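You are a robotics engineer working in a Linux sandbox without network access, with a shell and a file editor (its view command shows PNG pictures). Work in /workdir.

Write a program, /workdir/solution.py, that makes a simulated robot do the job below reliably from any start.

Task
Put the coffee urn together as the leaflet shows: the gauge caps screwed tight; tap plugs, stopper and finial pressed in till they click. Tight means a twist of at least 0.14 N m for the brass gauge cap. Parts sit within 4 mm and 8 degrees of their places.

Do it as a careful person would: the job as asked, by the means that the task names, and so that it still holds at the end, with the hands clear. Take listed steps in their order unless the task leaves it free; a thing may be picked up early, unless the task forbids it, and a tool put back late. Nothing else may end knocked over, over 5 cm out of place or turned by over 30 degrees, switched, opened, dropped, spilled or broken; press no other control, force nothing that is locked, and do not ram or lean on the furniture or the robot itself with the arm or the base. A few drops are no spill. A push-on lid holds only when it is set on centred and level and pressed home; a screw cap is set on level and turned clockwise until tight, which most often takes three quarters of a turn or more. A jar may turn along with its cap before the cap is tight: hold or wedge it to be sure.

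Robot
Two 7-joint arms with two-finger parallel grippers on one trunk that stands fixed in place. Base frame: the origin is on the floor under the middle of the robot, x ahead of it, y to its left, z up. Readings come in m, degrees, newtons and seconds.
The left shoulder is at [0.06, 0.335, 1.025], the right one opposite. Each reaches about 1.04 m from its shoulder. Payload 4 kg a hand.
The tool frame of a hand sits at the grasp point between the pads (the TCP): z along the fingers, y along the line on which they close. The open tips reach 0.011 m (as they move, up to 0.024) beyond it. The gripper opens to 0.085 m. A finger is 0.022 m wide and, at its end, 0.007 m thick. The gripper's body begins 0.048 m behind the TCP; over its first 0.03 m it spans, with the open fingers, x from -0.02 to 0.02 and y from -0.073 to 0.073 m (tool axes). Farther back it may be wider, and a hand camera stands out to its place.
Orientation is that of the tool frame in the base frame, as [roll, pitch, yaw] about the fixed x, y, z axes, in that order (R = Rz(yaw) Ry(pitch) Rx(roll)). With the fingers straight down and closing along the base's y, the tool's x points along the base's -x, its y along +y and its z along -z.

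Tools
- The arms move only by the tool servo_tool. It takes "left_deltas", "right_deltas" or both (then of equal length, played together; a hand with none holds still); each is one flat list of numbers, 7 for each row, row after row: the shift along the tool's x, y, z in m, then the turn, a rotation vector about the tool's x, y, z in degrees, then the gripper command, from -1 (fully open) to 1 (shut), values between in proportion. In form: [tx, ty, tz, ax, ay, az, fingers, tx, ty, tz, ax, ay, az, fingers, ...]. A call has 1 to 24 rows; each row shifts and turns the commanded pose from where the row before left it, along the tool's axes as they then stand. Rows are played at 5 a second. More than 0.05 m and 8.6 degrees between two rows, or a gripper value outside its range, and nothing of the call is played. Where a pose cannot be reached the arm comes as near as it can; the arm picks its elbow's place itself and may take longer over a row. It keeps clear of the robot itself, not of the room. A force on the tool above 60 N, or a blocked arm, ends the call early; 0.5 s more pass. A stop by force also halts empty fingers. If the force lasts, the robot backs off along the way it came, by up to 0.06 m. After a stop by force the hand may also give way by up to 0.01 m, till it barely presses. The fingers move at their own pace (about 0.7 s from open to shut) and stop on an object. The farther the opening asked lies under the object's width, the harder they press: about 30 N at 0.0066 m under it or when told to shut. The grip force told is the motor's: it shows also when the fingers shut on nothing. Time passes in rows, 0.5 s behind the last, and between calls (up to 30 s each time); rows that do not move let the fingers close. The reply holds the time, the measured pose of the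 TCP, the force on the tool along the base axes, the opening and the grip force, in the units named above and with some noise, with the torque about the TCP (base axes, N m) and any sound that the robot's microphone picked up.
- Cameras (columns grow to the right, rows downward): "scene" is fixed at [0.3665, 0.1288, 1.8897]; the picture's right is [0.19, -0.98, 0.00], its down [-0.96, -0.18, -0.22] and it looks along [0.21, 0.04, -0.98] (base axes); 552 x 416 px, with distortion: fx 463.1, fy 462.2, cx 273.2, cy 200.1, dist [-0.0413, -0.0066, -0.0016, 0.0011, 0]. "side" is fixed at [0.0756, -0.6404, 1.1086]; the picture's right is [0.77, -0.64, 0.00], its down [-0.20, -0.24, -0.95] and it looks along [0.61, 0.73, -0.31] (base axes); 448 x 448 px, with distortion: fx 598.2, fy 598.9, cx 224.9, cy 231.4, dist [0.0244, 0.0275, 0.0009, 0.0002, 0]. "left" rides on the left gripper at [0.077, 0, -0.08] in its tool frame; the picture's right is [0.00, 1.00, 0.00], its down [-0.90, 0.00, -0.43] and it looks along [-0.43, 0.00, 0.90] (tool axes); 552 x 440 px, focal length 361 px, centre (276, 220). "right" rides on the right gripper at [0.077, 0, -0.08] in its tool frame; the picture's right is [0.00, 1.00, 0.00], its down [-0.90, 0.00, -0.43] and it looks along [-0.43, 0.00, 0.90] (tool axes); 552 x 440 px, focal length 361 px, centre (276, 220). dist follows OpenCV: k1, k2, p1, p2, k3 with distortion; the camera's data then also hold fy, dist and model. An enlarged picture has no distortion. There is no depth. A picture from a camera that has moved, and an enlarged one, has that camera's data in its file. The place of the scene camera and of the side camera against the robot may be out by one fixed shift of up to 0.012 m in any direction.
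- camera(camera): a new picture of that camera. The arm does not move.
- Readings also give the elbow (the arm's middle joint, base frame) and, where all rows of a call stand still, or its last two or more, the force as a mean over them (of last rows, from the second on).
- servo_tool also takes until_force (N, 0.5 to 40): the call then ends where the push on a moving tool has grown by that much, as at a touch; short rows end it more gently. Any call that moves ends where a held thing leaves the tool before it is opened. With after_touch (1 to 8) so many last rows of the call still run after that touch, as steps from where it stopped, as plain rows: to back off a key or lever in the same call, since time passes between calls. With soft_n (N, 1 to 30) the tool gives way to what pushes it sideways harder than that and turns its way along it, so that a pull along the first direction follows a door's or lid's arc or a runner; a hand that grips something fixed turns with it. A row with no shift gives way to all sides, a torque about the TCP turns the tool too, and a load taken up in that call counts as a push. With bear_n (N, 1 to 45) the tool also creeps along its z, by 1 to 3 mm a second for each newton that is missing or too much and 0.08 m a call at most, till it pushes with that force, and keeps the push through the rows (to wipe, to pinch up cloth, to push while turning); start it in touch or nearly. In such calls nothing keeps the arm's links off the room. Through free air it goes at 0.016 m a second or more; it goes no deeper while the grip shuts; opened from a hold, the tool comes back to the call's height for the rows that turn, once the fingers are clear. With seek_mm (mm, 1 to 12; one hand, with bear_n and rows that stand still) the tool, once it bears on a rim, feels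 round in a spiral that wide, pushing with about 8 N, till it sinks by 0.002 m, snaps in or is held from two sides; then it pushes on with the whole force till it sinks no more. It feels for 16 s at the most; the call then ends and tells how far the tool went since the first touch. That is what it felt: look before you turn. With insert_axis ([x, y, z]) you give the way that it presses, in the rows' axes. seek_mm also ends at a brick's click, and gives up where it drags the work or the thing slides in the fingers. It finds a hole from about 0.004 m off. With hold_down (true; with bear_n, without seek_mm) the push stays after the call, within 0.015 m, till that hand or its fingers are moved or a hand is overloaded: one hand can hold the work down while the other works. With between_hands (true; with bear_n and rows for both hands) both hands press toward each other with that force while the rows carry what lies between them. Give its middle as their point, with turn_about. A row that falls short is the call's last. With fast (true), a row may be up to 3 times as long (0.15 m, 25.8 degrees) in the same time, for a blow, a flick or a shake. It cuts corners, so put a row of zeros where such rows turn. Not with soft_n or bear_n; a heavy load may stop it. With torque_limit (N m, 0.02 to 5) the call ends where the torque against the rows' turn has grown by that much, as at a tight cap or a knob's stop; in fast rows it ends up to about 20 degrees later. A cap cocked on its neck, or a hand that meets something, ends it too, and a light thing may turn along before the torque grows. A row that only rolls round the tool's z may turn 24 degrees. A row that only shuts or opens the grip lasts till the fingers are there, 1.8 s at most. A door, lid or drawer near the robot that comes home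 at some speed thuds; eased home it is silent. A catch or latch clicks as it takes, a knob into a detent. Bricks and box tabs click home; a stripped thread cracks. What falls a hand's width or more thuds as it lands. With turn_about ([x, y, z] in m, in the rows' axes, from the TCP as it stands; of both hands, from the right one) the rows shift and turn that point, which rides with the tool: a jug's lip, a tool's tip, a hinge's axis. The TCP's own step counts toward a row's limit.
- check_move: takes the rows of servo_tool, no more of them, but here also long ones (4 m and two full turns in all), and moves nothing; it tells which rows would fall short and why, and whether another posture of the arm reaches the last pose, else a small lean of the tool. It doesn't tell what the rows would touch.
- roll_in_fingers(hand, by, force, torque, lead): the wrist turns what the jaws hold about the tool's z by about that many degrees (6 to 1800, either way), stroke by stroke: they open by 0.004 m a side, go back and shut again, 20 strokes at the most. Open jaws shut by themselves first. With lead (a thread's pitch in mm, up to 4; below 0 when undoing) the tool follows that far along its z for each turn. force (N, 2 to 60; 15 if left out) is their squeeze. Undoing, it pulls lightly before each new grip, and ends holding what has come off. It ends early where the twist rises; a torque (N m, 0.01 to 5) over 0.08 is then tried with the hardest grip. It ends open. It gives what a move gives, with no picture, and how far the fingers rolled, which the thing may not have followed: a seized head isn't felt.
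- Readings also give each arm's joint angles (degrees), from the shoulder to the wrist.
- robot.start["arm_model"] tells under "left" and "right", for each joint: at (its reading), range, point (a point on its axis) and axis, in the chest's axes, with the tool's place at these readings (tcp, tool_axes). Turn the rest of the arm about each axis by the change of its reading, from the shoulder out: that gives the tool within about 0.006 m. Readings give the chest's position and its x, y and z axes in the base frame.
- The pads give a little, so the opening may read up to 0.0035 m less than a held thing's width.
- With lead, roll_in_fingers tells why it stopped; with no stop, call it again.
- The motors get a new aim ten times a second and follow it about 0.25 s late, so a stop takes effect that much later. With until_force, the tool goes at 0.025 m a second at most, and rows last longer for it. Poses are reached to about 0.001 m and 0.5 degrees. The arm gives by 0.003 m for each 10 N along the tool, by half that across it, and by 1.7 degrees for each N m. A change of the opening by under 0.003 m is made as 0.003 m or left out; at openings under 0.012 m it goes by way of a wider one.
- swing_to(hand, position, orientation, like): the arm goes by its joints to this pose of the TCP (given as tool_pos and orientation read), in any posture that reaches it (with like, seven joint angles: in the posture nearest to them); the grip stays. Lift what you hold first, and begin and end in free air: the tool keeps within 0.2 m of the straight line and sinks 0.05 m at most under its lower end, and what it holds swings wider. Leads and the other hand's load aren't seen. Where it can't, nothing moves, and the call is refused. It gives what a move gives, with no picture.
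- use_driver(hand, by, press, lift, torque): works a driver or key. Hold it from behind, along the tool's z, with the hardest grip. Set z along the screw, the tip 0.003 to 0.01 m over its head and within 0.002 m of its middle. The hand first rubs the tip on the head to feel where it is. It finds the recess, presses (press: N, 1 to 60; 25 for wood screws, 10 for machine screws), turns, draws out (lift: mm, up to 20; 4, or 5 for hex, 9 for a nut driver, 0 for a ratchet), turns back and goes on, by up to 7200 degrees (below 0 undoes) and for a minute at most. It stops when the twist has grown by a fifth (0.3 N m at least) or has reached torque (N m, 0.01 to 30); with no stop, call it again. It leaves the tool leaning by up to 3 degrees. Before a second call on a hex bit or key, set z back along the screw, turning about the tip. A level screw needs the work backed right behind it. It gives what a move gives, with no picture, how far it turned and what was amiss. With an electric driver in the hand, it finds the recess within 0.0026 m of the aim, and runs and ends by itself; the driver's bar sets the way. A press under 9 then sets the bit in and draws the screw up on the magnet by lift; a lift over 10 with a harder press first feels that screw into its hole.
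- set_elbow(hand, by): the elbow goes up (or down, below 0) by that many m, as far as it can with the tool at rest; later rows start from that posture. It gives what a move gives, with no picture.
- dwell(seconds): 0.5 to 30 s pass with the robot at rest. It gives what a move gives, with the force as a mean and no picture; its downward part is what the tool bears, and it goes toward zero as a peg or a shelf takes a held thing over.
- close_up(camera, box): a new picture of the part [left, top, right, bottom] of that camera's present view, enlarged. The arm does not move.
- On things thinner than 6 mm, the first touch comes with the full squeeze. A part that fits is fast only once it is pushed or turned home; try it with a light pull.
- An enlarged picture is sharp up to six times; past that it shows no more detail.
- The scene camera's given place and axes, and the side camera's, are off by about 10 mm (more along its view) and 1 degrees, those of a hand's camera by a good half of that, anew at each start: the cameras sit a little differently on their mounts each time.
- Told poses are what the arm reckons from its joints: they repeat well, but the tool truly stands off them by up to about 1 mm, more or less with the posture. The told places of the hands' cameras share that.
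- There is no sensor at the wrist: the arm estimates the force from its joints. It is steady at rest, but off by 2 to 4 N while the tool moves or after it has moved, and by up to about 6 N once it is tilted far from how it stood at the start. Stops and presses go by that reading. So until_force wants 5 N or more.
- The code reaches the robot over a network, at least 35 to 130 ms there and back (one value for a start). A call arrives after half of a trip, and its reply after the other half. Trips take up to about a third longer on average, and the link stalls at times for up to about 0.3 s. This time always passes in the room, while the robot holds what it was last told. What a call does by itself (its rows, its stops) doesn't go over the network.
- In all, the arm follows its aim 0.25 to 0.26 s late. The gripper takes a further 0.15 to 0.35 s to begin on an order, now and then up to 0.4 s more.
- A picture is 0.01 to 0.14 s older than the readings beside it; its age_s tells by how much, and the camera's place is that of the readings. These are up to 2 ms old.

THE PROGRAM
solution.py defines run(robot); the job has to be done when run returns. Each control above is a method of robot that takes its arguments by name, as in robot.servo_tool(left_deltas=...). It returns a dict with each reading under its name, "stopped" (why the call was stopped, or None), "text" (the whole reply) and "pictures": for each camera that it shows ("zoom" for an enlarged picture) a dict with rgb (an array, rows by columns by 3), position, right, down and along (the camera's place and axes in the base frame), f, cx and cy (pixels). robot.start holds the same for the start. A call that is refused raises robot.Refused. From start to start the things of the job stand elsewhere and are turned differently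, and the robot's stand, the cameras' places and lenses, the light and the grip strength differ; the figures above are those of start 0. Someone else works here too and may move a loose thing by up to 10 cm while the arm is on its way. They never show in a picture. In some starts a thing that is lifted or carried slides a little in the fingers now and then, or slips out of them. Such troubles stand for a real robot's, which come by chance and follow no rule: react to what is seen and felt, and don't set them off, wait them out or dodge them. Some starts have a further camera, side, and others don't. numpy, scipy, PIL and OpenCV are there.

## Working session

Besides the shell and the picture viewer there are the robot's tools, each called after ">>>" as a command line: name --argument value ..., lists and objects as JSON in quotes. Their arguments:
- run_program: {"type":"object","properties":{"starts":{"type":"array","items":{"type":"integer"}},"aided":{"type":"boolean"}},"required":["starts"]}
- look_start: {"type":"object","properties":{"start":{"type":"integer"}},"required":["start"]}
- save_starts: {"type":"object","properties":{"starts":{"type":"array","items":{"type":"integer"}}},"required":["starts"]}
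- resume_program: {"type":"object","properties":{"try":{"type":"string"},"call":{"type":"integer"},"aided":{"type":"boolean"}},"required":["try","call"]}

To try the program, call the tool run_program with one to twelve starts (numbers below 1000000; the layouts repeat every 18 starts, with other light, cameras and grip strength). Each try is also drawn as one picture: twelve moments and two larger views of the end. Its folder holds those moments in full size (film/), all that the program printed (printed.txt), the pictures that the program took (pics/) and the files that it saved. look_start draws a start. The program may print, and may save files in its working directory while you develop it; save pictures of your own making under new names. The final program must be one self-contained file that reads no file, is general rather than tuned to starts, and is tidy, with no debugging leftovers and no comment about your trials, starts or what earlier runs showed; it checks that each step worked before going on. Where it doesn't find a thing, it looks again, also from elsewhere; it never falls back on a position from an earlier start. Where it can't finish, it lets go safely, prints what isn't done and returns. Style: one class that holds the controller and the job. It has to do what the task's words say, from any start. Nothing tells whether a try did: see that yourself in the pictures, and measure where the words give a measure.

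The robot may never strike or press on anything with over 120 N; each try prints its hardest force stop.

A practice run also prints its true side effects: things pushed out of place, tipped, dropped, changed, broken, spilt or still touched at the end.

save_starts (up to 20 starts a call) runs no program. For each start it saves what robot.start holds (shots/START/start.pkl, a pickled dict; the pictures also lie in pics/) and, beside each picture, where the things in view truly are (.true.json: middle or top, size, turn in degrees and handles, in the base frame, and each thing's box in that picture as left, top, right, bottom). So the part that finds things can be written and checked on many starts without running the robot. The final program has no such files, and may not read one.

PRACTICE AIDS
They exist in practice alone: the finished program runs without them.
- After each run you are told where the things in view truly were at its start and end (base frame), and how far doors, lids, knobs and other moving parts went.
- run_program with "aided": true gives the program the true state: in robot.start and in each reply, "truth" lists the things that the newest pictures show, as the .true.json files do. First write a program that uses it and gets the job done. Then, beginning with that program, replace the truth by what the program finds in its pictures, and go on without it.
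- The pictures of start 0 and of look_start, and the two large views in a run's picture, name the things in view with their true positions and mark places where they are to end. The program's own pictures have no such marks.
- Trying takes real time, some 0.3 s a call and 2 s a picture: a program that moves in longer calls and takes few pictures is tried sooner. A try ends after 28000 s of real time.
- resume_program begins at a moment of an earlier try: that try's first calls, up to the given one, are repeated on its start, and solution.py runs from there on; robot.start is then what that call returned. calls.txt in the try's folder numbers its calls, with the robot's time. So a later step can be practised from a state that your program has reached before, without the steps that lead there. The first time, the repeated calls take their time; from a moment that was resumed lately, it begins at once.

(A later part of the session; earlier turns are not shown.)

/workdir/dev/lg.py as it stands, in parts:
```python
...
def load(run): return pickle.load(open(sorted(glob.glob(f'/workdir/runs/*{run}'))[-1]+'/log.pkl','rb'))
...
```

```bash
cd /workdir; python3 tools/pv.py 068_start179 136:141 c=3 s=0.8; sed -n 330,546p src/d_robot.py
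```

```text
        form = warped(SHAPES[thing.kind], bearing)
        if not by_colour:
            form = altered(form, spots=form.spots[:0])
        if thing.kind == 'urn':
            turn, middle, spreads = 0.4 * reach * (reach > 3), (-50, 0, 170), [2, 2, 1, 0.3, 0.3, 0.5]
        else:
            turn, middle = min(reach * swing_of(thing.kind, pose), 12), middle_of(thing.kind)
            spreads = [2, 2, 0.4, 0, 0, turn]
        pivot = apply(bearing, middle if pivot is None else pivot)
        level = home_in(view, form, pose_of(pose[:3, 3]), (reach, reach, 0), max(reach / 5, 0.8), (0, 0, turn),
                        others, pivot)
        level = refine([view], form, level, spreads, others, pivot)
        quality = likeness(view, form, level, others)
        self.mark(view, SHAPES[thing.kind], level @ bearing, others, quality)  #DEV
        return level @ bearing, quality

    def follow(self, view, thing, reach):
        """A loose thing's pose near where it was, and its likeness; zero if it fits better farther off."""
        pose, quality = self.settle(view, thing, thing.pose, reach)
        if quality < 1.4 * SURE[thing.kind] and thing.kind in (*WIDE, 'rack'):
            for _, far in scan(view, SHAPES[thing.kind], [pose], grid((100, 100, 0), 3), 3, self.obstacles(thing)):
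                if gap_between(far, pose)[0] > 5 and self.settle(view, thing, far, 4)[1] > quality + 0.08:
                    return pose, 0.0
        return pose, quality

    def rack_places(self, kind):
        rack = self.one_of('rack')
        return [rack.pose @ upright(0, y, RACK_FEET[kind]) for y, owner in RACK_HOLES.items() if rack and owner == kind]

    def candidates(self, view, kind):
        """Likely poses of a loose thing that stands upright in its hole or on the table, the best first."""
        form = SHAPES[kind]
        if kind in RACK_FEET:
            shifts, others = grid((1, 1, 0), 1), self.obstacles()
            found = [(tint(view, form, place, shifts, others).max(), place) for place in self.rack_places(kind)]
            return best_first(found)
        tiles = np.array([(x + 30, y + 30, self.table) for x in range(*TABLE.x, 60) for y in range(*TABLE.y, 60)])
        tiles = tiles[framed(view, pixels(view, np.eye(4), tiles), -25)]
        step, yaws = 4.5 if kind in (*WIDE, 'rack') else 2.5, np.arange(-90, 90, 6.5) if kind in OBLONG else [0]
        anchors = [upright(*tile, yaw) for tile in tiles for yaw in yaws]
        return scan(view, form, anchors, grid((32, 32, 0), step), step, peaks=2)

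    def vacant(self, kind, pose):
        """Whether no known thing stands where a thing with this pose would."""
        points = apply(pose, skin_of(kind))
        others = [thing for thing in self.things if not (thing.kind == 'rack' and kind in RACK_FEET)]
        return all(np.hypot(*(thing.pose - pose)[:2, 3]) > 10
                   and min(gaps_to(SHAPES[thing.kind], apply(inverse(thing.pose), points), 1), default=1) > -1.4
                   for thing in others if thing is not self.held)

    def missing(self, kind):
        return COUNTS[kind] - sum(thing.kind == kind for thing in self.things)

    def take_stock(self, view):
        """Forgets loose things that have left their places, and searches for the missing ones that have not fallen."""
        for thing in [thing for thing in self.things if not thing.seated and thing is not self.held]:
            if share_in_sight(view, SHAPES[thing.kind], thing.pose, self.obstacles(thing)) > 0.5:
                quality = self.follow(view, thing, 2)[1]
                if quality < 0.6 * SURE[thing.kind]:
                    quality = self.follow(self.look_closer(view, apply(thing.pose, skin_of(thing.kind))), thing, 3)[1]
                if quality < 0.6 * SURE[thing.kind]:
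                    self.note('gone', thing.kind, quality)  #DEV
                    self.forget(thing)
        for kind in [kind for kind in SURE if self.missing(kind) and kind not in self.fallen]:
            tried = []
            for score, pose in self.candidates(view, kind):
                if not self.missing(kind) or len(tried) > 5 or score < 0.08:
                    break
                if all(gap_between(pose, other)[0] > 8 for other in tried) and self.vacant(kind, pose):
                    tried.append(pose)
                    self.confirm(view, kind, pose)

    def confirm(self, view, kind, guess):
        """Enters a candidate among the known things if a closer look bears it out."""
        thing, reach = SimpleNamespace(kind=kind, seated=False), 1.6 if kind in RACK_FEET else 4.5
        pose, rough = self.settle(view, thing, guess, reach)
        if rough < 0.6 * SURE[kind] or share_in_sight(view, SHAPES[kind], pose, self.obstacles()) < 0.4:
            return
        close = self.look_closer(view, apply(pose, skin_of(kind)))
        thing.pose, quality = self.settle(close, thing, guess if kind in RACK_FEET else pose, reach)
        bars = [self.settle(close, SimpleNamespace(kind=rival), pose, reach)[1] + lead
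                for rival, lead in RIVALS.get(kind, ())]
        self.note('confirm', kind, thing.pose[:3, 3], rough, quality, bars, self.true(kind, thing.pose))  #DEV
        if quality > max([SURE[kind], *bars]):
            self.things.append(thing)

    def clues(self, view, kind):
        """Points at which the view shows something unknown that may be a part of this kind, the clearest first."""
        colour, radius, eye = FALLEN_SHAPES[kind].colour, radius_of(kind), eye_of(view)
        floor = np.stack(np.meshgrid(np.arange(*TABLE.x, 3.0), np.arange(*TABLE.y, 3.0), self.table), -1)[:, :, 0]
        signs = np.linalg.norm(edge_field(view, 4), axis=2) + 0.2 if colour == 'grey' else colour_mask(view, colour)
        cells = sample(signs, pixels(view, np.eye(4), floor)) > 0.5
        alike = [(form, pose) for form, pose in self.obstacles() if colour in ('grey', 'black', form.colour)
                 or (colour, form.colour) in (('brass', 'wood'), ('green', 'greenish'))]
        cells[cells] = ~screened(floor[cells], eye, [(view.gripper, view.tool), LEAFLET_STAND, *alike], 3)
        weights, points = cv2.GaussianBlur(cells.astype(np.float32), (0, 0), radius / 6) * cells, []
        while len(points) < 5 and weights.max() > 0.015:
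            spot = floor.reshape(-1, 3)[weights.argmax()]
            weights[np.linalg.norm(floor - spot, axis=2) < radius + 15] = 0
            ray = np.linspace(spot, eye, 120)
            points.append(ray[min(screened(ray, eye, self.obstacles(), 0).sum() + int(min(radius, 25) / 5), 80)])
        return points

    def search_fallen(self, view, kind):
        """Searches for a part that may lie in any way: at the clues, where it seems to stand, and at its seat."""
        form, middle, radius = FALLEN_SHAPES[kind], middle_of(kind), radius_of(kind)
        if kind == 'glass' and any(self.search_hole(view, place) for place in self.rack_places(kind)):
            return
        poses = [pose for _, pose in self.candidates(view, kind)[:8] if self.vacant(kind, pose)][:1]
        poses += [shifted(self.one_of(base).pose @ seat, UP * 10) for part, base, seat in LEAFLET if part == kind]
        taken = [apply(thing.pose, middle) for thing in self.things if thing.kind == kind]
        step, reach, leads = search_step(kind), min(radius + 3, 36), []
        for point in [apply(pose, middle) for pose in poses] + self.clues(view, kind):
            if (all(np.linalg.norm(point - other) > reach * 0.7 + 6 for other in taken)
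                    and share_in_sight(view, form, pose_of(point - middle)) > 0.3):
                taken.append(point)
                region = point + grid((1, 1, 1), 1) * (radius + 10)
                close = self.look_closer(view, region)
                anchors = [pose_of(point - rotation @ middle, rotation) for rotation in orientations(kind)]
                guesses = scan(close, form, anchors, grid((reach, reach, 0), step), step)[:40]
                self.note('lead', kind, point, guesses and guesses[0][0], guesses and self.true(kind, guesses[0][1]))  #DEV
                if guesses and guesses[0][0] > 0.1:
                    leads.append(SimpleNamespace(close=close, region=region, guesses=guesses))
        for lead in sorted(leads, key=lambda lead: -lead.guesses[0][0])[:3]:
            if self.examine(view, kind, lead):
                break

    def search_seat(self, hand, kind, seat):
        """Searches for a part that has dropped into its seat, or stands close by it."""
        self.fingers[hand] = 85.0
        self.travel(hand, self.stance(hand, (*seat[:2, 3], self.table + 470), 0, 35))
        part = SimpleNamespace(kind=kind, seated=False, pose=seat)
        self.things.append(part)
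        part.pose, quality = self.inspect(hand, part)
        if quality < max(SURE[kind], 1.25 * SURE_SEATED):
            self.forget(part)

    def search_hole(self, view, place):
        """Searches for a glass that has dropped back into a hole of the rack and may lean there."""
        form, others = altered(SHAPES['glass'], colour='green'), self.obstacles()
        if not self.vacant('glass', place) or share_in_sight(view, form, place, others) < 0.4:
            return False
        close = self.look_closer(view, apply(place, [*circle(104, 35), (0, 0, 0)]))
        anchors = [nudged(place, np.r_[0, 0, 0, turn], UP * 10) for turn in grid((16, 16, 0), 1.5)]
        for score, pose in scan(close, form, anchors, grid((1, 1, 0), 1), 1.5, others)[:1]:
            self.note('hole', score, lean_of(pose), self.true('glass', pose))  #DEV
            if score > 0.09:
                self.things.append(SimpleNamespace(kind='glass', seated=False, pose=pose))
                return True
        return False

    def examine(self, view, kind, lead):
        """Looks at a lead from a second viewpoint; enters the part among the known things if both views bear it out."""
        form, guess = FALLEN_SHAPES[kind], lead.guesses[0][1]

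        def worth(stance):
            other = altered(view, tool=stance)
            rays = np.array([eye_of(view), eye_of(other)]) - guess[:3, 3]
            spread = np.linalg.norm(np.cross(*rays)) / np.linalg.norm(rays, axis=1).prod()
            return share_in_sight(other, form, guess, self.obstacles()) * min(spread, 0.4)

        def merit(fit):
            return plausibility(views, kind, fit, NO_SHIFT, 1, self.table)[0] + 0.15 * self.could_rest(kind, fit)

        second = self.look_from(view.hand, max(self.viewpoints(view.hand), key=worth))
        views = lead.close, self.look_closer(second, lead.region)
        pose = max(fit_freely(views, kind, lead.guesses, self.table), key=merit)
        qualities = [likeness(each, form, pose, self.obstacles())
                     * min(1, 2.5 * share_in_sight(each, form, pose, self.obstacles())) for each in views]
        for each, quality in zip(views, qualities): self.mark(each, form, pose, self.obstacles(), quality)  #DEV
        pose = self.brought_to_rest(kind, pose, eye_of(view))
        self.note('examined', kind, apply(pose, middle_of(kind)), lean_of(pose), qualities, self.could_rest(kind, pose), self.true(kind, pose))  #DEV
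        sure = min(SURE[kind], SURE_FALLEN)
        found = np.mean(qualities) > sure and min(qualities) > 0.6 * sure and self.could_rest(kind, pose)
        if found:
            self.things.append(SimpleNamespace(kind=kind, seated=False, pose=pose))
        return found

    def brought_to_rest(self, kind, pose, eye):
        """A measured pose, set right where it is near a lean at which the part rests, or near its floor."""
        lean = min((0, *LEANS.get(kind, ())), key=lambda lean: abs(lean - lean_of(pose)))
        if abs(lean - lean_of(pose)) < 1 + np.degrees(1 / radius_of(kind)):
            axis = np.cross(UP, pose[:3, 2]) @ pose[:3, :3]
            turn = axis / (np.linalg.norm(axis) + 1e-9) * (lean - lean_of(pose))
            pose = nudged(pose, np.r_[0, 0, 0, turn], middle_of(kind))
        holes = [place for place in self.rack_places(kind) if gap_between(place, pose)[0] < 12 and lean_of(pose) < 20]
        height = apply(pose, skin_of(kind))[:, 2].min() - (holes[0][2, 3] if holes else self.table)
        sight = apply(pose, middle_of(kind)) - eye
        if -5 < height < 2.5 or holes and height < 2.5:
            return shifted(pose, -sight / sight[2] * height)
        for raised in (shifted(pose, sight / sight[2] * rise) for rise in np.arange(0, 4.1, 0.5)):
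            if self.gaps(skin_of(kind), [raised], self.obstacles(), 1).min() > -0.3:
                return raised
        return pose

    def could_rest(self, kind, pose):
        """Whether a part with this pose would touch the table or a known thing, and lie inside of neither."""
        points, middle = apply(pose, skin_of(kind)), apply(pose, middle_of(kind))
        gaps = [points[:, 2].min() - self.table]
        for thing in self.things:
            gap = min(gaps_to(SHAPES[thing.kind], apply(inverse(thing.pose), points), 6), default=6)
            if thing.kind == kind and np.linalg.norm(apply(thing.pose, middle_of(kind)) - middle) < 8:
                return False
            gaps.append(max(gap, 0) if thing.kind == 'rack' and kind in RACK_FEET and lean_of(pose) < 25 else gap)
        return -5 < min(gaps) < 6

    def carry_along(self, base, pose):
        """Enters a thing's new pose; what sits on the urn goes along with it."""
        change = pose @ inverse(base.pose)
        for thing in [thing for thing in self.things if thing.seated] if base.kind == 'urn' else [base]:
            thing.pose = change @ thing.pose

    def forget(self, thing, fallen=False):
        if fallen:
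            self.fallen.add(thing.kind)
        self.last_seen[thing.kind] = thing.pose[1, 3]
        self.things = [other for other in self.things if other is not thing]
```

View /workdir/v/a.png

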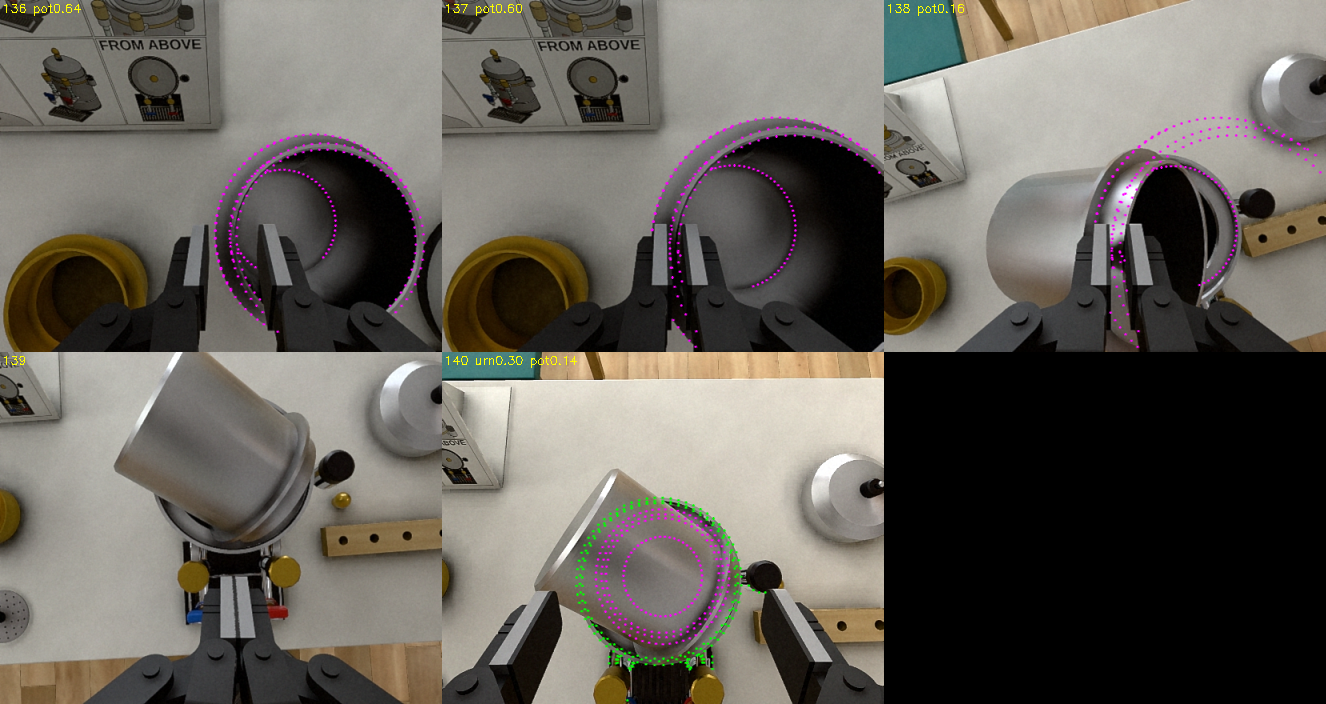

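```bash
cd /workdir; ls runs/068_start179 | head; sed -n 478,487p runs/068_start179/calls.txt | cut -c1-1500; ls runs/068_start179/film; grep -h -A8 "pick pot" runs/068_start17[0-8]/out.txt | grep "^#" | head -5; for r in runs/06[168]_start*; do echo $r $(awk '/pick pot/{f=1} f&&/place/{getline; print; exit}' $r/out.txt | cut -c1-120); done
```

```text
calls.txt
film
film.png
log.pkl
out.txt
pics
printed.txt
solution.py
478 836.2 s servo_tool
479 838.1 s servo_tool
480 838.2 s camera
481 838.9 s check_move
482 842.7 s servo_tool
483 844.2 s dwell
484 844.3 s camera
485 845.0 s check_move
486 846.4 s servo_tool
487 846.5 s camera
00_0s.png
01_49s.png
02_116s.png
03_164s.png
04_238s.png
05_330s.png
06_504s.png
07_786s.png
08_971s.png
09_1141s.png
10_1415s.png
11_1622s.png
#411 t=763 l [880.2 232.4 890.4] e[0.8 0.2 -0.1][-0.3 -0.1 0.1] F[-0.7 -0.1 -0.4] w=22.0 g=0.1 j=[4,56,-11,60,30,27,-30] 
#413 t=765 l [878.4 233.8 875.9] e[-0.3 0.5 0.1][0.2 -0.1 0.2] F[0.9 2.8 -1.3] w=22.0 g=0.1 j=[5,56,-9,62,31,25,-31] 
#414 t=767 l [878.3 232.8 850.9] e[-0.4 -0.5 0.1][0.2 -0.1 -0.4] F[0.5 0.4 -0.4] w=22.0 g=0.1 j=[5,58,-8,63,31,22,-32] 
#415 t=768 l [878.1 232.8 851.1]  F[0.6 2.0 -1.2] w=5.2 g=27.2 j=[5,58,-8,63,31,22,-32] 
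#416 t=770 l [879.3 233.7 890.5] e[0.6 0.4 -0.3][-0.3 0.1 0.2] F[1.3 1.7 -4.0] w=5.2 g=27.2 j=[4,56,-10,60,30,27,-29] 
runs/061_start155 #400 t=714 l [722.0 162.0 1069.2] e[-0.2 -0.1 0.5][0.1 -0.1 -0.0] F[-1.7 -1.6 -3.4] w=5.2 g=29.6 j=[0,34,-26,66,20,54,-1
runs/061_start156 #404 t=728 l [722.5 163.2 1069.4] e[-0.0 0.1 -0.1][-0.3 -0.2 0.2] F[-1.4 1.1 -2.3] w=5.1 g=31.4 j=[0,34,-27,67,20,53,-11
runs/061_start157 #399 t=749 l [723.0 161.1 1070.8] e[0.8 0.2 1.2][-0.4 0.1 0.3] F[0.4 -1.0 -4.4] w=5.2 g=29.6 j=[0,34,-27,66,22,54,-12]
runs/061_start158 #410 t=743 l [721.2 162.1 1069.0] e[-0.7 0.7 0.3][-0.1 -0.0 -0.3] F[-1.7 -1.7 -5.1] w=5.2 g=27.5 j=[0,34,-27,67,20,53,-1
runs/061_start159 #405 t=762 l [722.9 160.2 1068.3] e[0.5 -1.6 -0.5][0.2 0.2 -0.2] F[1.7 0.6 -0.4] w=5.1 g=36.4 j=[1,34,-26,66,21,54,-12]
runs/061_start160 #434 t=805 l [720.8 160.3 1070.1] e[-0.7 -0.8 -0.1][-0.1 0.1 0.0] F[-0.1 3.5 -1.8] w=5.3 g=32.3 j=[0,34,-27,66,22,54,-13
runs/061_start161 #388 t=701 l [723.9 161.8 1071.3] e[1.4 -1.1 0.3][0.2 -0.1 0.1] F[0.5 0.2 -3.5] w=5.3 g=37.5 j=[-1,34,-28,66,22,54,-12]
runs/066_start162 #399 t=750 l [722.9 161.1 1070.1] e[0.5 0.0 1.4][-0.4 0.2 0.3] F[-0.1 -0.3 -1.2] w=5.8 g=31.8 j=[0,34,-26,66,20,54,-11]
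runs/066_start164 #461 t=815 l [723.2 159.9 1068.6] e[0.7 -0.2 0.3][-0.3 0.1 0.3] F[2.4 1.9 -2.3] w=4.4 g=34.7 j=[1,34,-26,67,21,53,-12]
runs/066_start165
runs/066_start166 #397 t=722 l [722.2 161.4 1068.6] e[-0.1 -0.0 0.1][-0.2 0.3 -0.2] F[-0.8 0.5 1.0] w=5.3 g=42.5 j=[0,34,-27,66,21,54,-11]
runs/066_start167 #442 t=768 l [721.7 161.6 1070.5] e[-0.3 -0.1 -0.1][-0.1 0.2 0.0] F[1.4 1.3 -1.0] w=5.3 g=40.9 j=[0,33,-26,67,21,53,-12]
runs/066_start168 #406 t=756 l [723.2 161.7 1067.3] e[0.7 -0.1 -0.8][-0.2 0.3 0.2] F[-0.1 1.3 -2.7] w=5.1 g=37.0 j=[1,34,-26,66,20,54,-12]
runs/066_start169 #392 t=736 l [721.5 162.4 1070.4] e[-0.7 0.2 -0.2][-0.3 -0.4 -0.3] F[-0.4 0.7 -3.9] w=5.2 g=30.0 j=[0,34,-26,67,20,53,-1
runs/066_start170 #434 t=809 l [722.8 161.4 1069.2] e[-0.1 0.2 -0.1][-0.1 0.2 -0.1] F[-1.7 1.3 -1.7] w=5.1 g=32.9 j=[0,34,-27,67,21,53,-12
runs/068_start171 #419 t=774 l [720.1 163.3 1068.0] e[-0.9 0.7 0.2][0.0 -0.1 -0.3] F[2.2 0.5 -3.6] w=5.2 g=27.5 j=[-3,28,-26,82,24,33,-15]
runs/068_start172 #408 t=741 l [722.0 160.9 1069.1] e[-0.5 -0.3 -0.3][-0.1 0.1 -0.2] F[-0.4 1.8 -5.2] w=5.3 g=36.6 j=[1,34,-25,67,20,53,-1
runs/068_start173 #401 t=730 l [720.4 160.5 1067.5] e[-1.3 -0.5 -0.4][0.1 -0.2 -0.2] F[-0.8 1.3 -1.9] w=5.2 g=35.3 j=[0,34,-27,68,21,52,-1
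runs/068_start174 #407 t=722 l [721.7 162.2 1068.1] e[-0.5 0.6 0.1][-0.2 -0.1 -0.0] F[-0.5 0.6 -3.9] w=5.2 g=26.8 j=[0,34,-27,67,21,53,-12
runs/068_start175 #440 t=790 l [721.7 160.4 1068.4] e[-0.7 -0.8 -0.7][0.1 -0.0 -0.3] F[-0.7 1.1 -1.4] w=5.2 g=30.9 j=[1,34,-26,67,21,53,-1
runs/068_start176 #405 t=778 l [721.7 161.0 1067.8] e[0.6 -0.5 -0.5][-0.2 0.2 0.0] F[-2.1 -0.3 -0.9] w=5.3 g=35.7 j=[1,34,-26,66,20,54,-12
runs/068_start177 #414 t=737 l [721.1 164.0 1072.1] e[-1.1 0.2 -0.2][-0.1 -0.0 -0.1] F[0.9 0.0 -3.8] w=5.5 g=27.1 j=[-1,34,-28,67,21,53,-1
runs/068_start178 #482 t=870 l [722.9 162.3 1070.9] e[0.3 0.2 0.3][0.0 -0.1 0.2] F[-1.9 -2.6 -4.4] w=5.3 g=35.2 j=[0,34,-26,67,21,53,-11]
runs/068_start179 #482 t=843 l [723.2 156.6 1093.8] e[0.6 -5.4 23.9][0.0 -2.4 -0.2] F[1.6 -2.6 22.0] w=7.5 g=32.6 j=[0,32,-27,66,22,53,-12
runs/068_start180 #428 t=793 l [722.8 160.1 1073.5] e[0.7 -0.8 1.0][-0.3 -0.1 0.2] F[0.9 -2.7 -2.2] w=5.3 g=31.4 j=[0,33,-26,67,21,53,-12]
```

```bash
cd /workdir; cat src/b_models.py
```

```text
EDGE_CONTRAST = 0.035
EDGE_NOISE = 0.5

# Ranges of log(red / green), log(green / blue) and log(brightness), all against the table's white.
COLOURS = {
    'brass': ((0.08, 0.36), (0.35, 9), (-1.6, 9)), 'wood': ((0.08, 0.36), (0.2, 1.0), (-1.2, 9)),
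    'orange': ((0.36, 1.0), (0.5, 9), (-1.4, 9)), 'red': ((0.85, 9), (-0.5, 1.0), (-1.4, 9)),
    'blue': ((-9, -0.1), (-9, -0.3), (-1.4, 9)), 'black': ((-9, 9), (-9, 9), (-9, -1.2)),
    'grey': ((-0.12, 0.12), (-0.2, 0.12), (-3, 9)), 'greenish': ((-0.4, -0.025), (-0.1, 0.4), (-1.4, 9)),
    'green': ((-0.4, -0.06), (-0.1, 0.4), (-1.4, 9))}


def tip_of(width):
    """How far the finger tips reach beyond the TCP at this opening."""
    return 24.3 - 57.15 + np.sqrt(57.15 ** 2 - (width / 2 - 6.2) ** 2)


def strip_border(width, inset):
    """Points round the light strip on each finger's side, so far inside its border."""
    border = [(y, z) for y in (1.8 + inset, 7.1 - inset) for z in range(-35, -14, 4)]
    border += [(y, inset - 37.25) for y in (3, 4, 5, 6)]
    return np.array([(10.5, side * (width / 2 + y), tip_of(width) + z) for y, z in border for side in (-1, 1)])


def gripper_shape(width):
    """The fingers with their links, and the whole hand with its camera and wrist, in the tool frame."""
    tip, half = tip_of(width), width / 2
    finger = [(-10.8, 10.8, half, half + 7, tip - 37.5, tip), (-9, 9, half, half + 13, tip - 37.5, tip - 6),
              (-14, 14, half + 8, half + 20, tip - 42, tip - 28), (-14, 14, half + 3, half + 31, tip - 58, tip - 40),
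              (-19, 19, 0, 62 + 0.13 * width, -100, -62), (-19, 19, half + 3, 48 + 0.25 * width, -66, tip - 56)]
    fingers = finger + [(x0, x1, -y1, -y0, z0, z1) for x0, x1, y0, y1, z0, z1 in finger]
    body = [(-20, 20, -38, 38, -100, -48), (-55, 38, -38, 38, -145, -83), (38, 99, -24, 24, -125, -83),
            (-46, 80, -46, 46, -180, -140), (-48, 48, -48, 48, -350, -180)]
    strip = [((y, -37), (y, -7)) for y in (1.8, 7.1)] + [((2, z), (6.5, z)) for z in (-37.25, -2.55)]
    lines = [[(10.5, side * (half + y), tip + z) for y, z in line] for line in strip for side in (-1, 1)]
    return shape(lines=lines, boxes=fingers), shape(boxes=fingers + body)


GAUGES = [(-94, 40), (-94, -40)]
TAPS = [(-150, 40), (-150, -40)]
FILLER = (0, -99)

URN = shape(
    rings=[(198, 76.4), (198, 73.2), (196.5, 71.55), (190, 57.8), (187.7, 55.7)]
    + [(*ring, *at) for at in GAUGES for ring in ((195, 9.6), (195, 7.9), (193.6, 6.6), (116, 10.6), (116, 8.65))]
    + [(*ring, *at) for at in TAPS for ring in ((108, 12.2), (108, 7.65), (106.6, 6.56))]
    + [(*ring, *FILLER) for ring in ((186, 15), (186, 12.27), (184.6, 11.15))],
    lines=[((-190, -70, 0), (-190, 70, 0))] + [((-188, y, z), (-110, y, z)) for y in (-76.6, 76.6) for z in (0, 12)],
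    tubes=[(0, 190, 75, 58), (190, 198, 76.4, 73.2), (151, 186, 15, 12.3, *FILLER)]
    + [(*tube, *at) for at in GAUGES for tube in ((183, 195, 9.6, 7.9), (167, 183, 11.6, 6.7), (92, 116, 10.6, 8.7))]
    + [(*tube, *at) for at in TAPS for tube in ((80, 108, 12.2, 7.7), (67, 80, 5, 0))],
    boxes=[(-190, -60, -76.6, 76.6, 0, 4), (-190, -109, 71.5, 76.6, 0, 12), (-190, -109, -76.6, -71.5, 0, 12),
           (-113, -109, -76.6, 76.6, 0, 12), (-140, -60, 34, 46, 88, 100), (-140, -60, -46, -34, 88, 100)])


def plug_shape(colour):
    return lathe([(0, 6), (18, 6), (18, 8.5), (22, 8.5)], hull=rounded(5.2, 17.6, 22.7, 41.6, 1.9),
                 boxes=[(-4.6, 4.6, -17, 17, 23.3, 41.2)], colour=colour,
                 spots=[(x, y, z) for y in (-12, -4, 4, 12) for x, z in ((0, 42), (-5.2, 33), (5.2, 33))])


SHAPES = {
    'urn': URN,
    'rack': shape(lines=block(22.5, 100, 0, 25), boxes=[(-22.5, 22.5, -100, 100, 0, 25)], colour='wood',
                  spots=[(x, y, 25) for x in (-15, 15) for y in range(-90, 91, 20)]),
    'tray': shape(lines=block(70, 36, 0, 20) + frame(-67, 67, -33, 33, 20) + frame(-67, 67, -33, 33, 3),
                  boxes=[(-70, 70, -36, 36, 0, 3), (-70, 70, -36, -33, 0, 20), (-70, 70, 33, 36, 0, 20),
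                         (-70, -67, -36, 36, 0, 20), (67, 70, -36, 36, 0, 20)],
                  colour='grey', spots=[(x, y, 3) for y in (-20, 0, 20) for x in (-50, -25, 0, 25, 50)]),
    'grid': shape(lines=block(32, 66, 0, 10), boxes=[(-32, 32, -66, 66, 0, 10), (-12, 12, -3, 3, 10, 28)],
                  colour='black', spots=[(x, y, 10) for x in (-29, 0, 29) for y in range(-63, 64, 21)]),
    'blue plug': plug_shape('blue'),
    'red plug': plug_shape('red'),
    'glass': lathe([(0.5, 5.9), (104, 5.9)], bands=[(z, 6.4) for z in (22, 37.5, 53, 68, 83)],
                   colour='greenish', spots=circle(105, 4.5, 8) + circle(95, 6, 6)),
    'seal': lathe([(0, 9.35), (9, 9.35)], bore=(0, 8.3, 6.5), colour='orange',
                  spots=circle(9, 8) + circle(4.5, 9.4)),
    'cap': lathe([(0, 13.75), (26.3, 13.7), (28, 12.3)], bore=(0, 26, 10.3), colour='brass',
                 spots=circle(28, 8) + circle(14, 14) + circle(0, 12)),
    'stopper': lathe([(0, 10.2), (12, 10.4), (12, 15), (25, 15), (28, 12)], colour='black',
                     spots=circle(28, 8) + circle(19, 15) + circle(0, 6)),
    'pot': lathe([(0, 54), (100, 54), (100, 63), (103, 63), (103, 54), (120, 54)], bore=(3, 118.6, 50.5),
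                 colour='grey', spots=circle(103, 59) + circle(3, 30)),
    'basket': lathe([(0, 46.8), (45, 47), (45, 55.85), (48, 55.85), (48, 47), (61, 47)], bore=(38, 59.8, 43.9),
                    rings=[(38, 36.7)], colour='brass', spots=circle(48, 53) + circle(25, 47)),
    'spreader': lathe([(0, 41.55), (2, 41.55), (2, 3.3), (7, 3.3), (7, 9), (23, 9), (25.5, 7)], colour='black',
                      spots=circle(25.5, 4, 6) + circle(16, 9, 6)),
    'lid': lathe([(0.5, 70), (35.8, 70), (52, 52), (62, 12.3), (78, 12.3), (80, 10.5), (80, 4), (90, 4)],
                 colour='black', spots=circle(80, 8, 6) + circle(70, 12.3, 6)),
    'finial': shape(rings=[(0, 9), (0, 4.5), (13, 9)], sides=[(0, 9, 13, 9)],
                    hull=[point for ring in ((13, 9), (19, 12.2), (26, 11.5), (33.8, 6), (37, 0))
                          for point in circle(*ring, 20)],
                    tubes=[(0, 17, 9, 0), (17, 25, 11.3, 0), (18.5, 20, 12.1, 0), (25, 31, 7.5, 0), (31, 36, 2, 0)],
                    colour='brass', spots=circle(29, 9) + circle(7, 9.1)),
}
FALLEN_SHAPES = {**SHAPES, 'glass': altered(SHAPES['glass'], colour='green', spots=np.array(
    [spot for z in range(12, 100, 16) for spot in circle(z, 5.9, 7)]))}
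COUNTS = {kind: 2 if kind in ('glass', 'seal', 'cap') else 1 for kind in SHAPES}
RACK_FEET = {'glass': 5, 'blue plug': 7, 'red plug': 7}
RACK_HOLES = {75: 'glass', 28: 'glass', -22: 'blue plug', -78: 'red plug'}
OBLONG = ('rack', 'tray', 'grid', 'blue plug', 'red plug')
WIDE = ('tray', 'grid', 'pot', 'basket', 'spreader', 'lid')
REVERSIBLE = ('glass', 'seal')
FLAT = ('tray', 'grid', 'spreader', 'lid')

# The angles from upright at which a part that has fallen over can come to rest.
LEANS = {'blue plug': (102,), 'red plug': (102,), 'glass': (90,), 'seal': (90,), 'cap': (90, 180),
         'stopper': (66, 90, 180), 'pot': (85,), 'basket': (79,), 'finial': (80,)}


def handling(width, low, back, tilts, entry, spots=((0, 0),), spare=(13, 7), lift=25, slide=0, short=0,
             clicks=False, squeeze=0):
    """How a part is held and put in, in its own frame.

    The fingers close along its y on a spot of this width; the pads' lowest corner is at the height
    low, so far back from the spot. The hand's tilts and spare openings are listed best first. The
    part comes free after the lift, and meets its seat's guides at the entry height; where there is
    no room above the seat, it slides in from so far in front, is let down a little short of its seat
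    and pushed home. A soft part is squeezed only to the given opening.
    """
    return SimpleNamespace(**locals())


HANDLING = {
    'tray': handling(3, 8, 10, (8, 0), 8, spots=((0, -34.5), (0, 34.5)), spare=(20, 12), slide=64, short=4.5),
    'grid': handling(6, 12, 2, (50,), 16, spare=(18, 12), slide=64),
    'blue plug': handling(36, 24, 3, (45,), 18, spare=(7,), lift=35, clicks=True),
    'red plug': handling(36, 24, 3, (45,), 18, spare=(7,), lift=35, clicks=True),
    'glass': handling(12, 94, 1.5, (35, 25, 45), 92, lift=35),
    'seal': handling(18.7, 1, 2, (22, 30, 40), 13, squeeze=13),
    'cap': handling(27.6, 12, 4, (25, 35, 45), 16),
    'stopper': handling(29.6, 13.5, 3, (30, 40, 20), 12, clicks=True),
    'pot': handling(5, 105, 6, (30, 40, 20), 104, spots=((0, 52.2), (0, -52.2)), spare=(17,)),
    'basket': handling(3.5, 50, 4, (30, 40, 20), 45, spots=((0, 45.5), (0, -45.5)), spare=(17,)),
    'spreader': handling(18, 9, 5, (20, 30), 23),
    'lid': handling(24.6, 64, 2, (35, 45, 25), 38),
    'finial': handling(24.5, 10, 2, (35, 45, 25, 55), 11, clicks=True),
}

# Where a small part may be held just to move it: the height, the width there, and the turn of the line of closing.
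ACROSS, SIDEWAYS, ENDWAYS = (0, 0, 0), (0, 0, 90), (90, 0, 0)
PLUG_HOLDS = [(23, 36, ACROSS), (34, 11.2, SIDEWAYS), (6, 12, ACROSS), (21, 42, ENDWAYS)]
PASSING_HOLDS = {
    'blue plug': PLUG_HOLDS, 'red plug': PLUG_HOLDS, 'glass': [(height, 12, ACROSS) for height in (52, 78, 26)],
    'seal': [(4.5, 18.7, ACROSS), (4.5, 9, ENDWAYS)], 'cap': [(14, 27.6, ACROSS), (14, 28, ENDWAYS)],
    'stopper': [(18, 29.6, ACROSS), (14, 28, ENDWAYS)], 'finial': [(19, 24.5, ACROSS), (18.5, 37, ENDWAYS)]}

# The leaflet's steps in their order: the part, what it goes on, and its seat there.
LEAFLET = [
    ('tray', 'urn', upright(-150, 0, 4, -90)), ('grid', 'tray', upright(0, 0, 4, 90)),
    ('blue plug', 'urn', upright(*TAPS[0], 90)), ('red plug', 'urn', upright(*TAPS[1], 90)),
    *((kind, 'urn', upright(*at, z)) for kind, z in (('glass', 103), ('seal', 195), ('cap', 190)) for at in GAUGES),
    ('stopper', 'urn', upright(*FILLER, 174)), ('pot', 'urn', upright(z=90)), ('basket', 'urn', upright(z=165)),
    ('spreader', 'urn', upright(z=203)), ('lid', 'urn', upright(z=190)), ('finial', 'lid', upright(z=80)),
]
GRIP_SLACK = 2.2
TRIES_ASIDE = [(0, 0, 0), (0, 0, 0), (-2, 0, 0), (2, 0, 0), (0, 2, 0), (0, -2, 0)]
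CAP_TRAVEL = 4
CAP_LEAST_TURN = 500
CAP_PITCH = 1.5
CAP_TORQUE = 0.28

TABLE = SimpleNamespace(x=(490, 960), y=(-350, 680), z=720)
LEAFLET_STAND = shape(boxes=[(0, 10, -225, 225, 0, 290)]), pose_of((865, 510, TABLE.z), turned((0, 34, 0)))
MIDDLE = 110
SHOULDERS = {'left': np.array([60, 335, 1025]), 'right': np.array([60, -335, 1025])}
SIDES = {'left': 1, 'right': -1}
EASY_POSTURE = [0, 20, 0, 100, 0, 50, 0]
FREE_HEIGHT = 1120

# Viewpoints over a hand's half of the table: x, distance from the middle, height, heading and tilt.
VIEWPOINTS = [(600, 275, 490, 0, 30), (620, 0, 500, 0, 30), (760, 260, 460, 0, 25), (660, 400, 440, -60, 40),
              (520, 250, 440, 0, 25), (780, 60, 480, -10, 32)]

# The loose things in the order of the search, and the likeness from which each is taken as found.
SURE = {'grid': 0.6, 'basket': 0.5, 'pot': 0.42, 'lid': 0.38, 'spreader': 0.42, 'tray': 0.38, 'rack': 0.38,
        'blue plug': 0.33, 'red plug': 0.33, 'glass': 0.17, 'stopper': 0.45, 'cap': 0.4, 'finial': 0.5, 'seal': 0.45}
SURE_FALLEN = 0.3
SURE_SEATED = 0.22
RIVALS = {'cap': [('finial', -0.15)], 'finial': [('cap', 0.15)]}


@functools.lru_cache(maxsize=None)
def hand_skin(width):
    return skin(gripper_shape(width)[1], 6)


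@functools.lru_cache(maxsize=None)
def skin_of(kind):
    return skin(SHAPES[kind], 5)


@functools.lru_cache(maxsize=None)
def middle_of(kind):
    return UP * skin_of(kind)[:, 2].max() / 2


@functools.lru_cache(maxsize=None)
def radius_of(kind):
    return np.linalg.norm(skin_of(kind) - middle_of(kind), axis=1).max()


def search_step(kind):
    """The step (mm) of a first search for a part that may lie in any way."""
    return 2.8 if kind == 'glass' else np.clip(radius_of(kind) / 9, 2.2, 4.5)


def orientations(kind):
    """Rotations that cover the ways in which a part may lie, near enough to one another for a first search."""
    apart = np.degrees(2.4 * search_step(kind) / radius_of(kind))
    most, tilt = (30, 15) if kind in FLAT else (90 if kind in REVERSIBLE else 180, apart)
    for lean in np.linspace(0, most, int(np.ceil(most / tilt)) + 1):
        for heading in np.linspace(0, 2 * np.pi, 1 + int(360 * np.sin(np.radians(lean)) / tilt), endpoint=False):
            for spin in np.arange(0, 180, apart) if kind in OBLONG else [0]:
                yield turned((lean * np.cos(heading), lean * np.sin(heading), 0)) @ turned(UP * spin)


@functools.lru_cache(maxsize=None)
def rests(kind):
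    """The leans and poses in which a part rests on a level floor, with its middle over the origin."""
    found = []
    for lean, spin in itertools.product((0, *LEANS.get(kind, ())), (0, 180)):
        rotation = turned((0, lean, 0)) @ turned(UP * spin)
        position = -rotation[0] @ middle_of(kind), 0, -(skin_of(kind) @ rotation[2]).min()
        found.append((lean, pose_of(position, rotation)))
    return found


def swing_of(kind, pose):
    """The turn about the vertical (degrees) that moves a part's ends by a millimetre; zero if no turn shows."""
    if kind not in OBLONG and abs(pose[2, 2]) > 0.95:
        return 0.0
    return np.degrees(1 / np.hypot(*pose[:2, :3] @ (skin_of(kind) - middle_of(kind)).T).max())


def flipped(kind, pose):
    return nudged(pose, (0, 0, 0, 0, 180, 0), middle_of(kind))


def spins(kind, pose):
    """The poses in which a part looks the same as in this one."""
    poses = [pose]
    if kind in REVERSIBLE and lean_of(pose) > 45:
        poses.append(flipped(kind, pose))
    return [pose @ upright(yaw=yaw) for pose in poses for yaw in range(0, 360, 180 if kind in OBLONG else 15)]


def passing_holds(kind):
    """Holds just for moving a small part: cost, the tool's axes, the spot, the width there and how much it may differ.

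    A round part may also be held askew, where it turns in the closing fingers.
    """
    for rank, (height, width, turn) in enumerate(PASSING_HOLDS[kind]):
        for tilt in range(-180, 180, 15) if turn != ENDWAYS or kind in OBLONG else (90,):
            yield 6 * rank, turned(turn) @ hand_axes(0, tilt), UP * height, width, GRIP_SLACK
    for skew, tilt in itertools.product((-66, -45, -22, 22, 45, 66), (90, 65, 115)):
        axes, middle = turned((skew, 0, 0)) @ hand_axes(0, tilt), middle_of(kind)
        span = (skin_of(kind) - middle) @ axes[:, 1]
        if kind not in RACK_FEET:
            yield 25, axes, middle + axes[:, 1] * (span.min() + span.max()) / 2, np.ptp(span), 14


def grips(kind, final):
    """Ways to hold a part, with the tool's pose in the part's frame; only the final ones can put it in its seat."""
    how = HANDLING[kind]

    def grip(cost, axes, spot, on_pad, width=how.width, slack=GRIP_SLACK):
        pose = pose_of(spot - axes @ np.add(on_pad, UP * tip_of(width)), axes)
        return SimpleNamespace(cost=cost, pose=pose, width=width, slack=np.inf if how.squeeze else slack,
                               squeeze=how.squeeze if width == how.width else 0)

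    for rank, tilt in enumerate(how.tilts):
        for x, y in how.spots:
            yield grip(1.5 * rank, hand_axes(0, tilt), (x - how.back, y, how.low), (-11, 0, 0))
    for cost, depth in () if kind in WIDE else ((40, 7), (43, 4.3), (46, 1.5)):
        for tilt in (90, 75) if final else ():
            yield grip(cost + (90 - tilt) / 5, hand_axes(0, tilt), UP * (how.low + 11), -UP * depth)
        for (extra, axes, spot, *size), edge in () if final else itertools.product(passing_holds(kind), (0, -7, 7)):
            lean = min((lean for lean, rest in rests(kind) if downward(rest[:3, :3] @ axes)), default=np.inf)
            yield grip(cost + extra + lean / 2 + abs(edge), axes, spot, (edge, 0, -depth), *size)
```

```bash
cd /workdir; cat dev/hooks.py | head -90; python3 - <<'E'
import pickle
L=pickle.load(open('runs/068_start179/log.pkl','rb'))
print(type(L), len(L))
x=L[0] if isinstance(L,list) else list(L.items())[0]
print(str(x)[:600])
E
```

```text
# ---- development hooks
import pickle, time, contextlib, traceback
np.set_printoptions(precision=2, suppress=True, linewidth=200)
NAMES={'pot':'inner coffee pot','basket':'brass filter basket','spreader':'water spreader','lid':'domed urn lid','tray':'urn drip tray','grid':'black drip grid','glass':'gauge glass','seal':'orange gauge seal','finial':'brass finial','cap':'brass gauge cap','blue plug':'blue tap plug','red plug':'red tap plug','stopper':'black filler stopper'}
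HALF={'pot':60,'basket':30.5,'spreader':13,'lid':45,'tray':10,'grid':14,'glass':52,'seal':4.5,'finial':18.5,'cap':14,'blue plug':21,'red plug':21,'stopper':14}
def _fmt(x):
    if isinstance(x,(float,np.floating)): return f'{x:.2f}'
    if isinstance(x,np.ndarray): return '['+' '.join(f'{v:.1f}' for v in x.ravel())+']'
    if isinstance(x,(list,tuple)): return '('+' '.join(_fmt(v) for v in x)+')'
    return str(x)
def _note(self,*a): print('  ',*[_fmt(x) for x in a],flush=True)
def _trace(self,hand,goal,r,tag=''):
    T=self.tool(hand); e=''
    if goal is not None: e='e'+_fmt(T[:3,3]-goal[:3,3])+_fmt(Rotation.from_matrix(T[:3,:3]@goal[:3,:3].T).as_rotvec(degrees=True))
    extra=[l[:150] for l in r['text'].split('\n') if l.strip() and not l.startswith(('left_','right_','chest','t:')) and 'joints allow' not in l]
    print(f"#{self.n} t={r['t']:.0f} {hand[0]}{tag} {_fmt(T[:3,3])} {e} F{_fmt(np.array(r[hand+'_wrist_force']))} w={self.width(hand):.1f} g={r[hand+'_gripper_force']} j={np.round(r[hand+'_joint angles']).astype(int).tolist()} {extra or ''}".replace(', ',','),flush=True)
def _keep(self,view):
    view.index=len(self.views); view.marks=[]; view.truth=self.truth; view.width=self.width(view.hand); view.n=self.n; view.white=self.whites[view.hand]; view.things=[altered(t) for t in self.things]; view.table=self.table; self.views.append(SimpleNamespace(**{k:v for k,v in vars(view).items() if k not in('tone','smooth','fields','hues')})); print(f'   pic {view.index} #{self.n}')
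def _mark(self,view,form,pose,others,q):
    view.marks.append(([k for k,f in [*SHAPES.items(),*FALLEN_SHAPES.items()] if f is form][0],pose,q,pixels(view,pose,outline(view,form,pose,6*pixel_size(view,pose),others)[0]).astype(np.float32)))
def _true(self,kind,pose,rel=False):
    c=[t for t in self.truth or [] if t['name']==NAMES.get(kind)]
    if not c: return ''
    mid=apply(pose,(0,0,HALF[kind])); t=min(c,key=lambda t:np.linalg.norm(np.array(t['centre'])*1000-mid)); p=np.array(t['centre'])*1000
    return f"| true-est {_fmt(p-mid)} tilt {abs(round(t['tilt']-lean_of(pose))) if lean_of(pose)>20 else min(t['tilt'],180-t['tilt']) if kind in REVERSIBLE else t['tilt']}"+(f" at {_fmt(p-(717,110,720))} z {_fmt(np.array(t['foot_top_z'])*1000-720)} yaw {t['yaw']}" if rel else '')
_call=UrnBuilder.call
CAP=[1500]
def _call2(self,control,**k):
    if time.time()-self.began>CAP[0]: raise KeyboardInterrupt('time cap')
    t=time.time(); r=_call(self,control,**k); self.n+=1
    s=self.spent.setdefault(control,[0,0]); s[0]+=1; s[1]+=time.time()-t
    if r.get('truth'): self.truth=r['truth']
    return r
UrnBuilder.note=_note; UrnBuilder.trace=_trace; UrnBuilder.keep=_keep; UrnBuilder.mark=_mark; UrnBuilder.true=_true; UrnBuilder.call=_call2
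def run(robot):
    b=UrnBuilder(robot); b.views=[]; b.began=time.time(); b.n=0; b.spent={}; b.truth=robot.start.get('truth'); t=time.time()
    with open('out.txt','w') as f, contextlib.redirect_stdout(f):
        try: b.build()
        except (Exception,KeyboardInterrupt): print(traceback.format_exc())
        print('spent',{k:(v[0],round(v[1])) for k,v in b.spent.items()},round(time.time()-t),'cpu',round(time.process_time()))
        pickle.dump([{**{k:v for k,v in vars(v).items() if k not in('tone','smooth','fields','hues','gripper','rgb')},'png':cv2.imencode('.png',v.rgb)[1]} for v in b.views],open('log.pkl','wb'))
    print(*[l[:200] for l in open('out.txt').read().split('\n') if l and not l.startswith(('#','  '))][-12:],sep='\n')
<class 'list'> 327
{'hand': 'left', 'f': 361.1, 'centre': array([276., 220.]), 'tool': array([[ 8.67760167e-01,  8.88481734e-04,  4.96982398e-01,
         5.93400000e+02],
       [ 3.02906671e-03, -9.99989283e-01, -3.50119285e-03,
         1.09400000e+02],
       [ 4.96973961e-01,  4.54358853e-03, -8.67753558e-01,
         1.11290000e+03],
       [ 0.00000000e+00,  0.00000000e+00,  0.00000000e+00,
         1.00000000e+00]]), 'mount': array([[-2.21560767e-03, -9.02974861e-01, -4.29687667e-01,
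         7.67000000e+01],
       [ 9.99997505e-01, -1.87879260e-03, -1.20808600e-03,
        -2.84217094e-14],
       [ 2.
```

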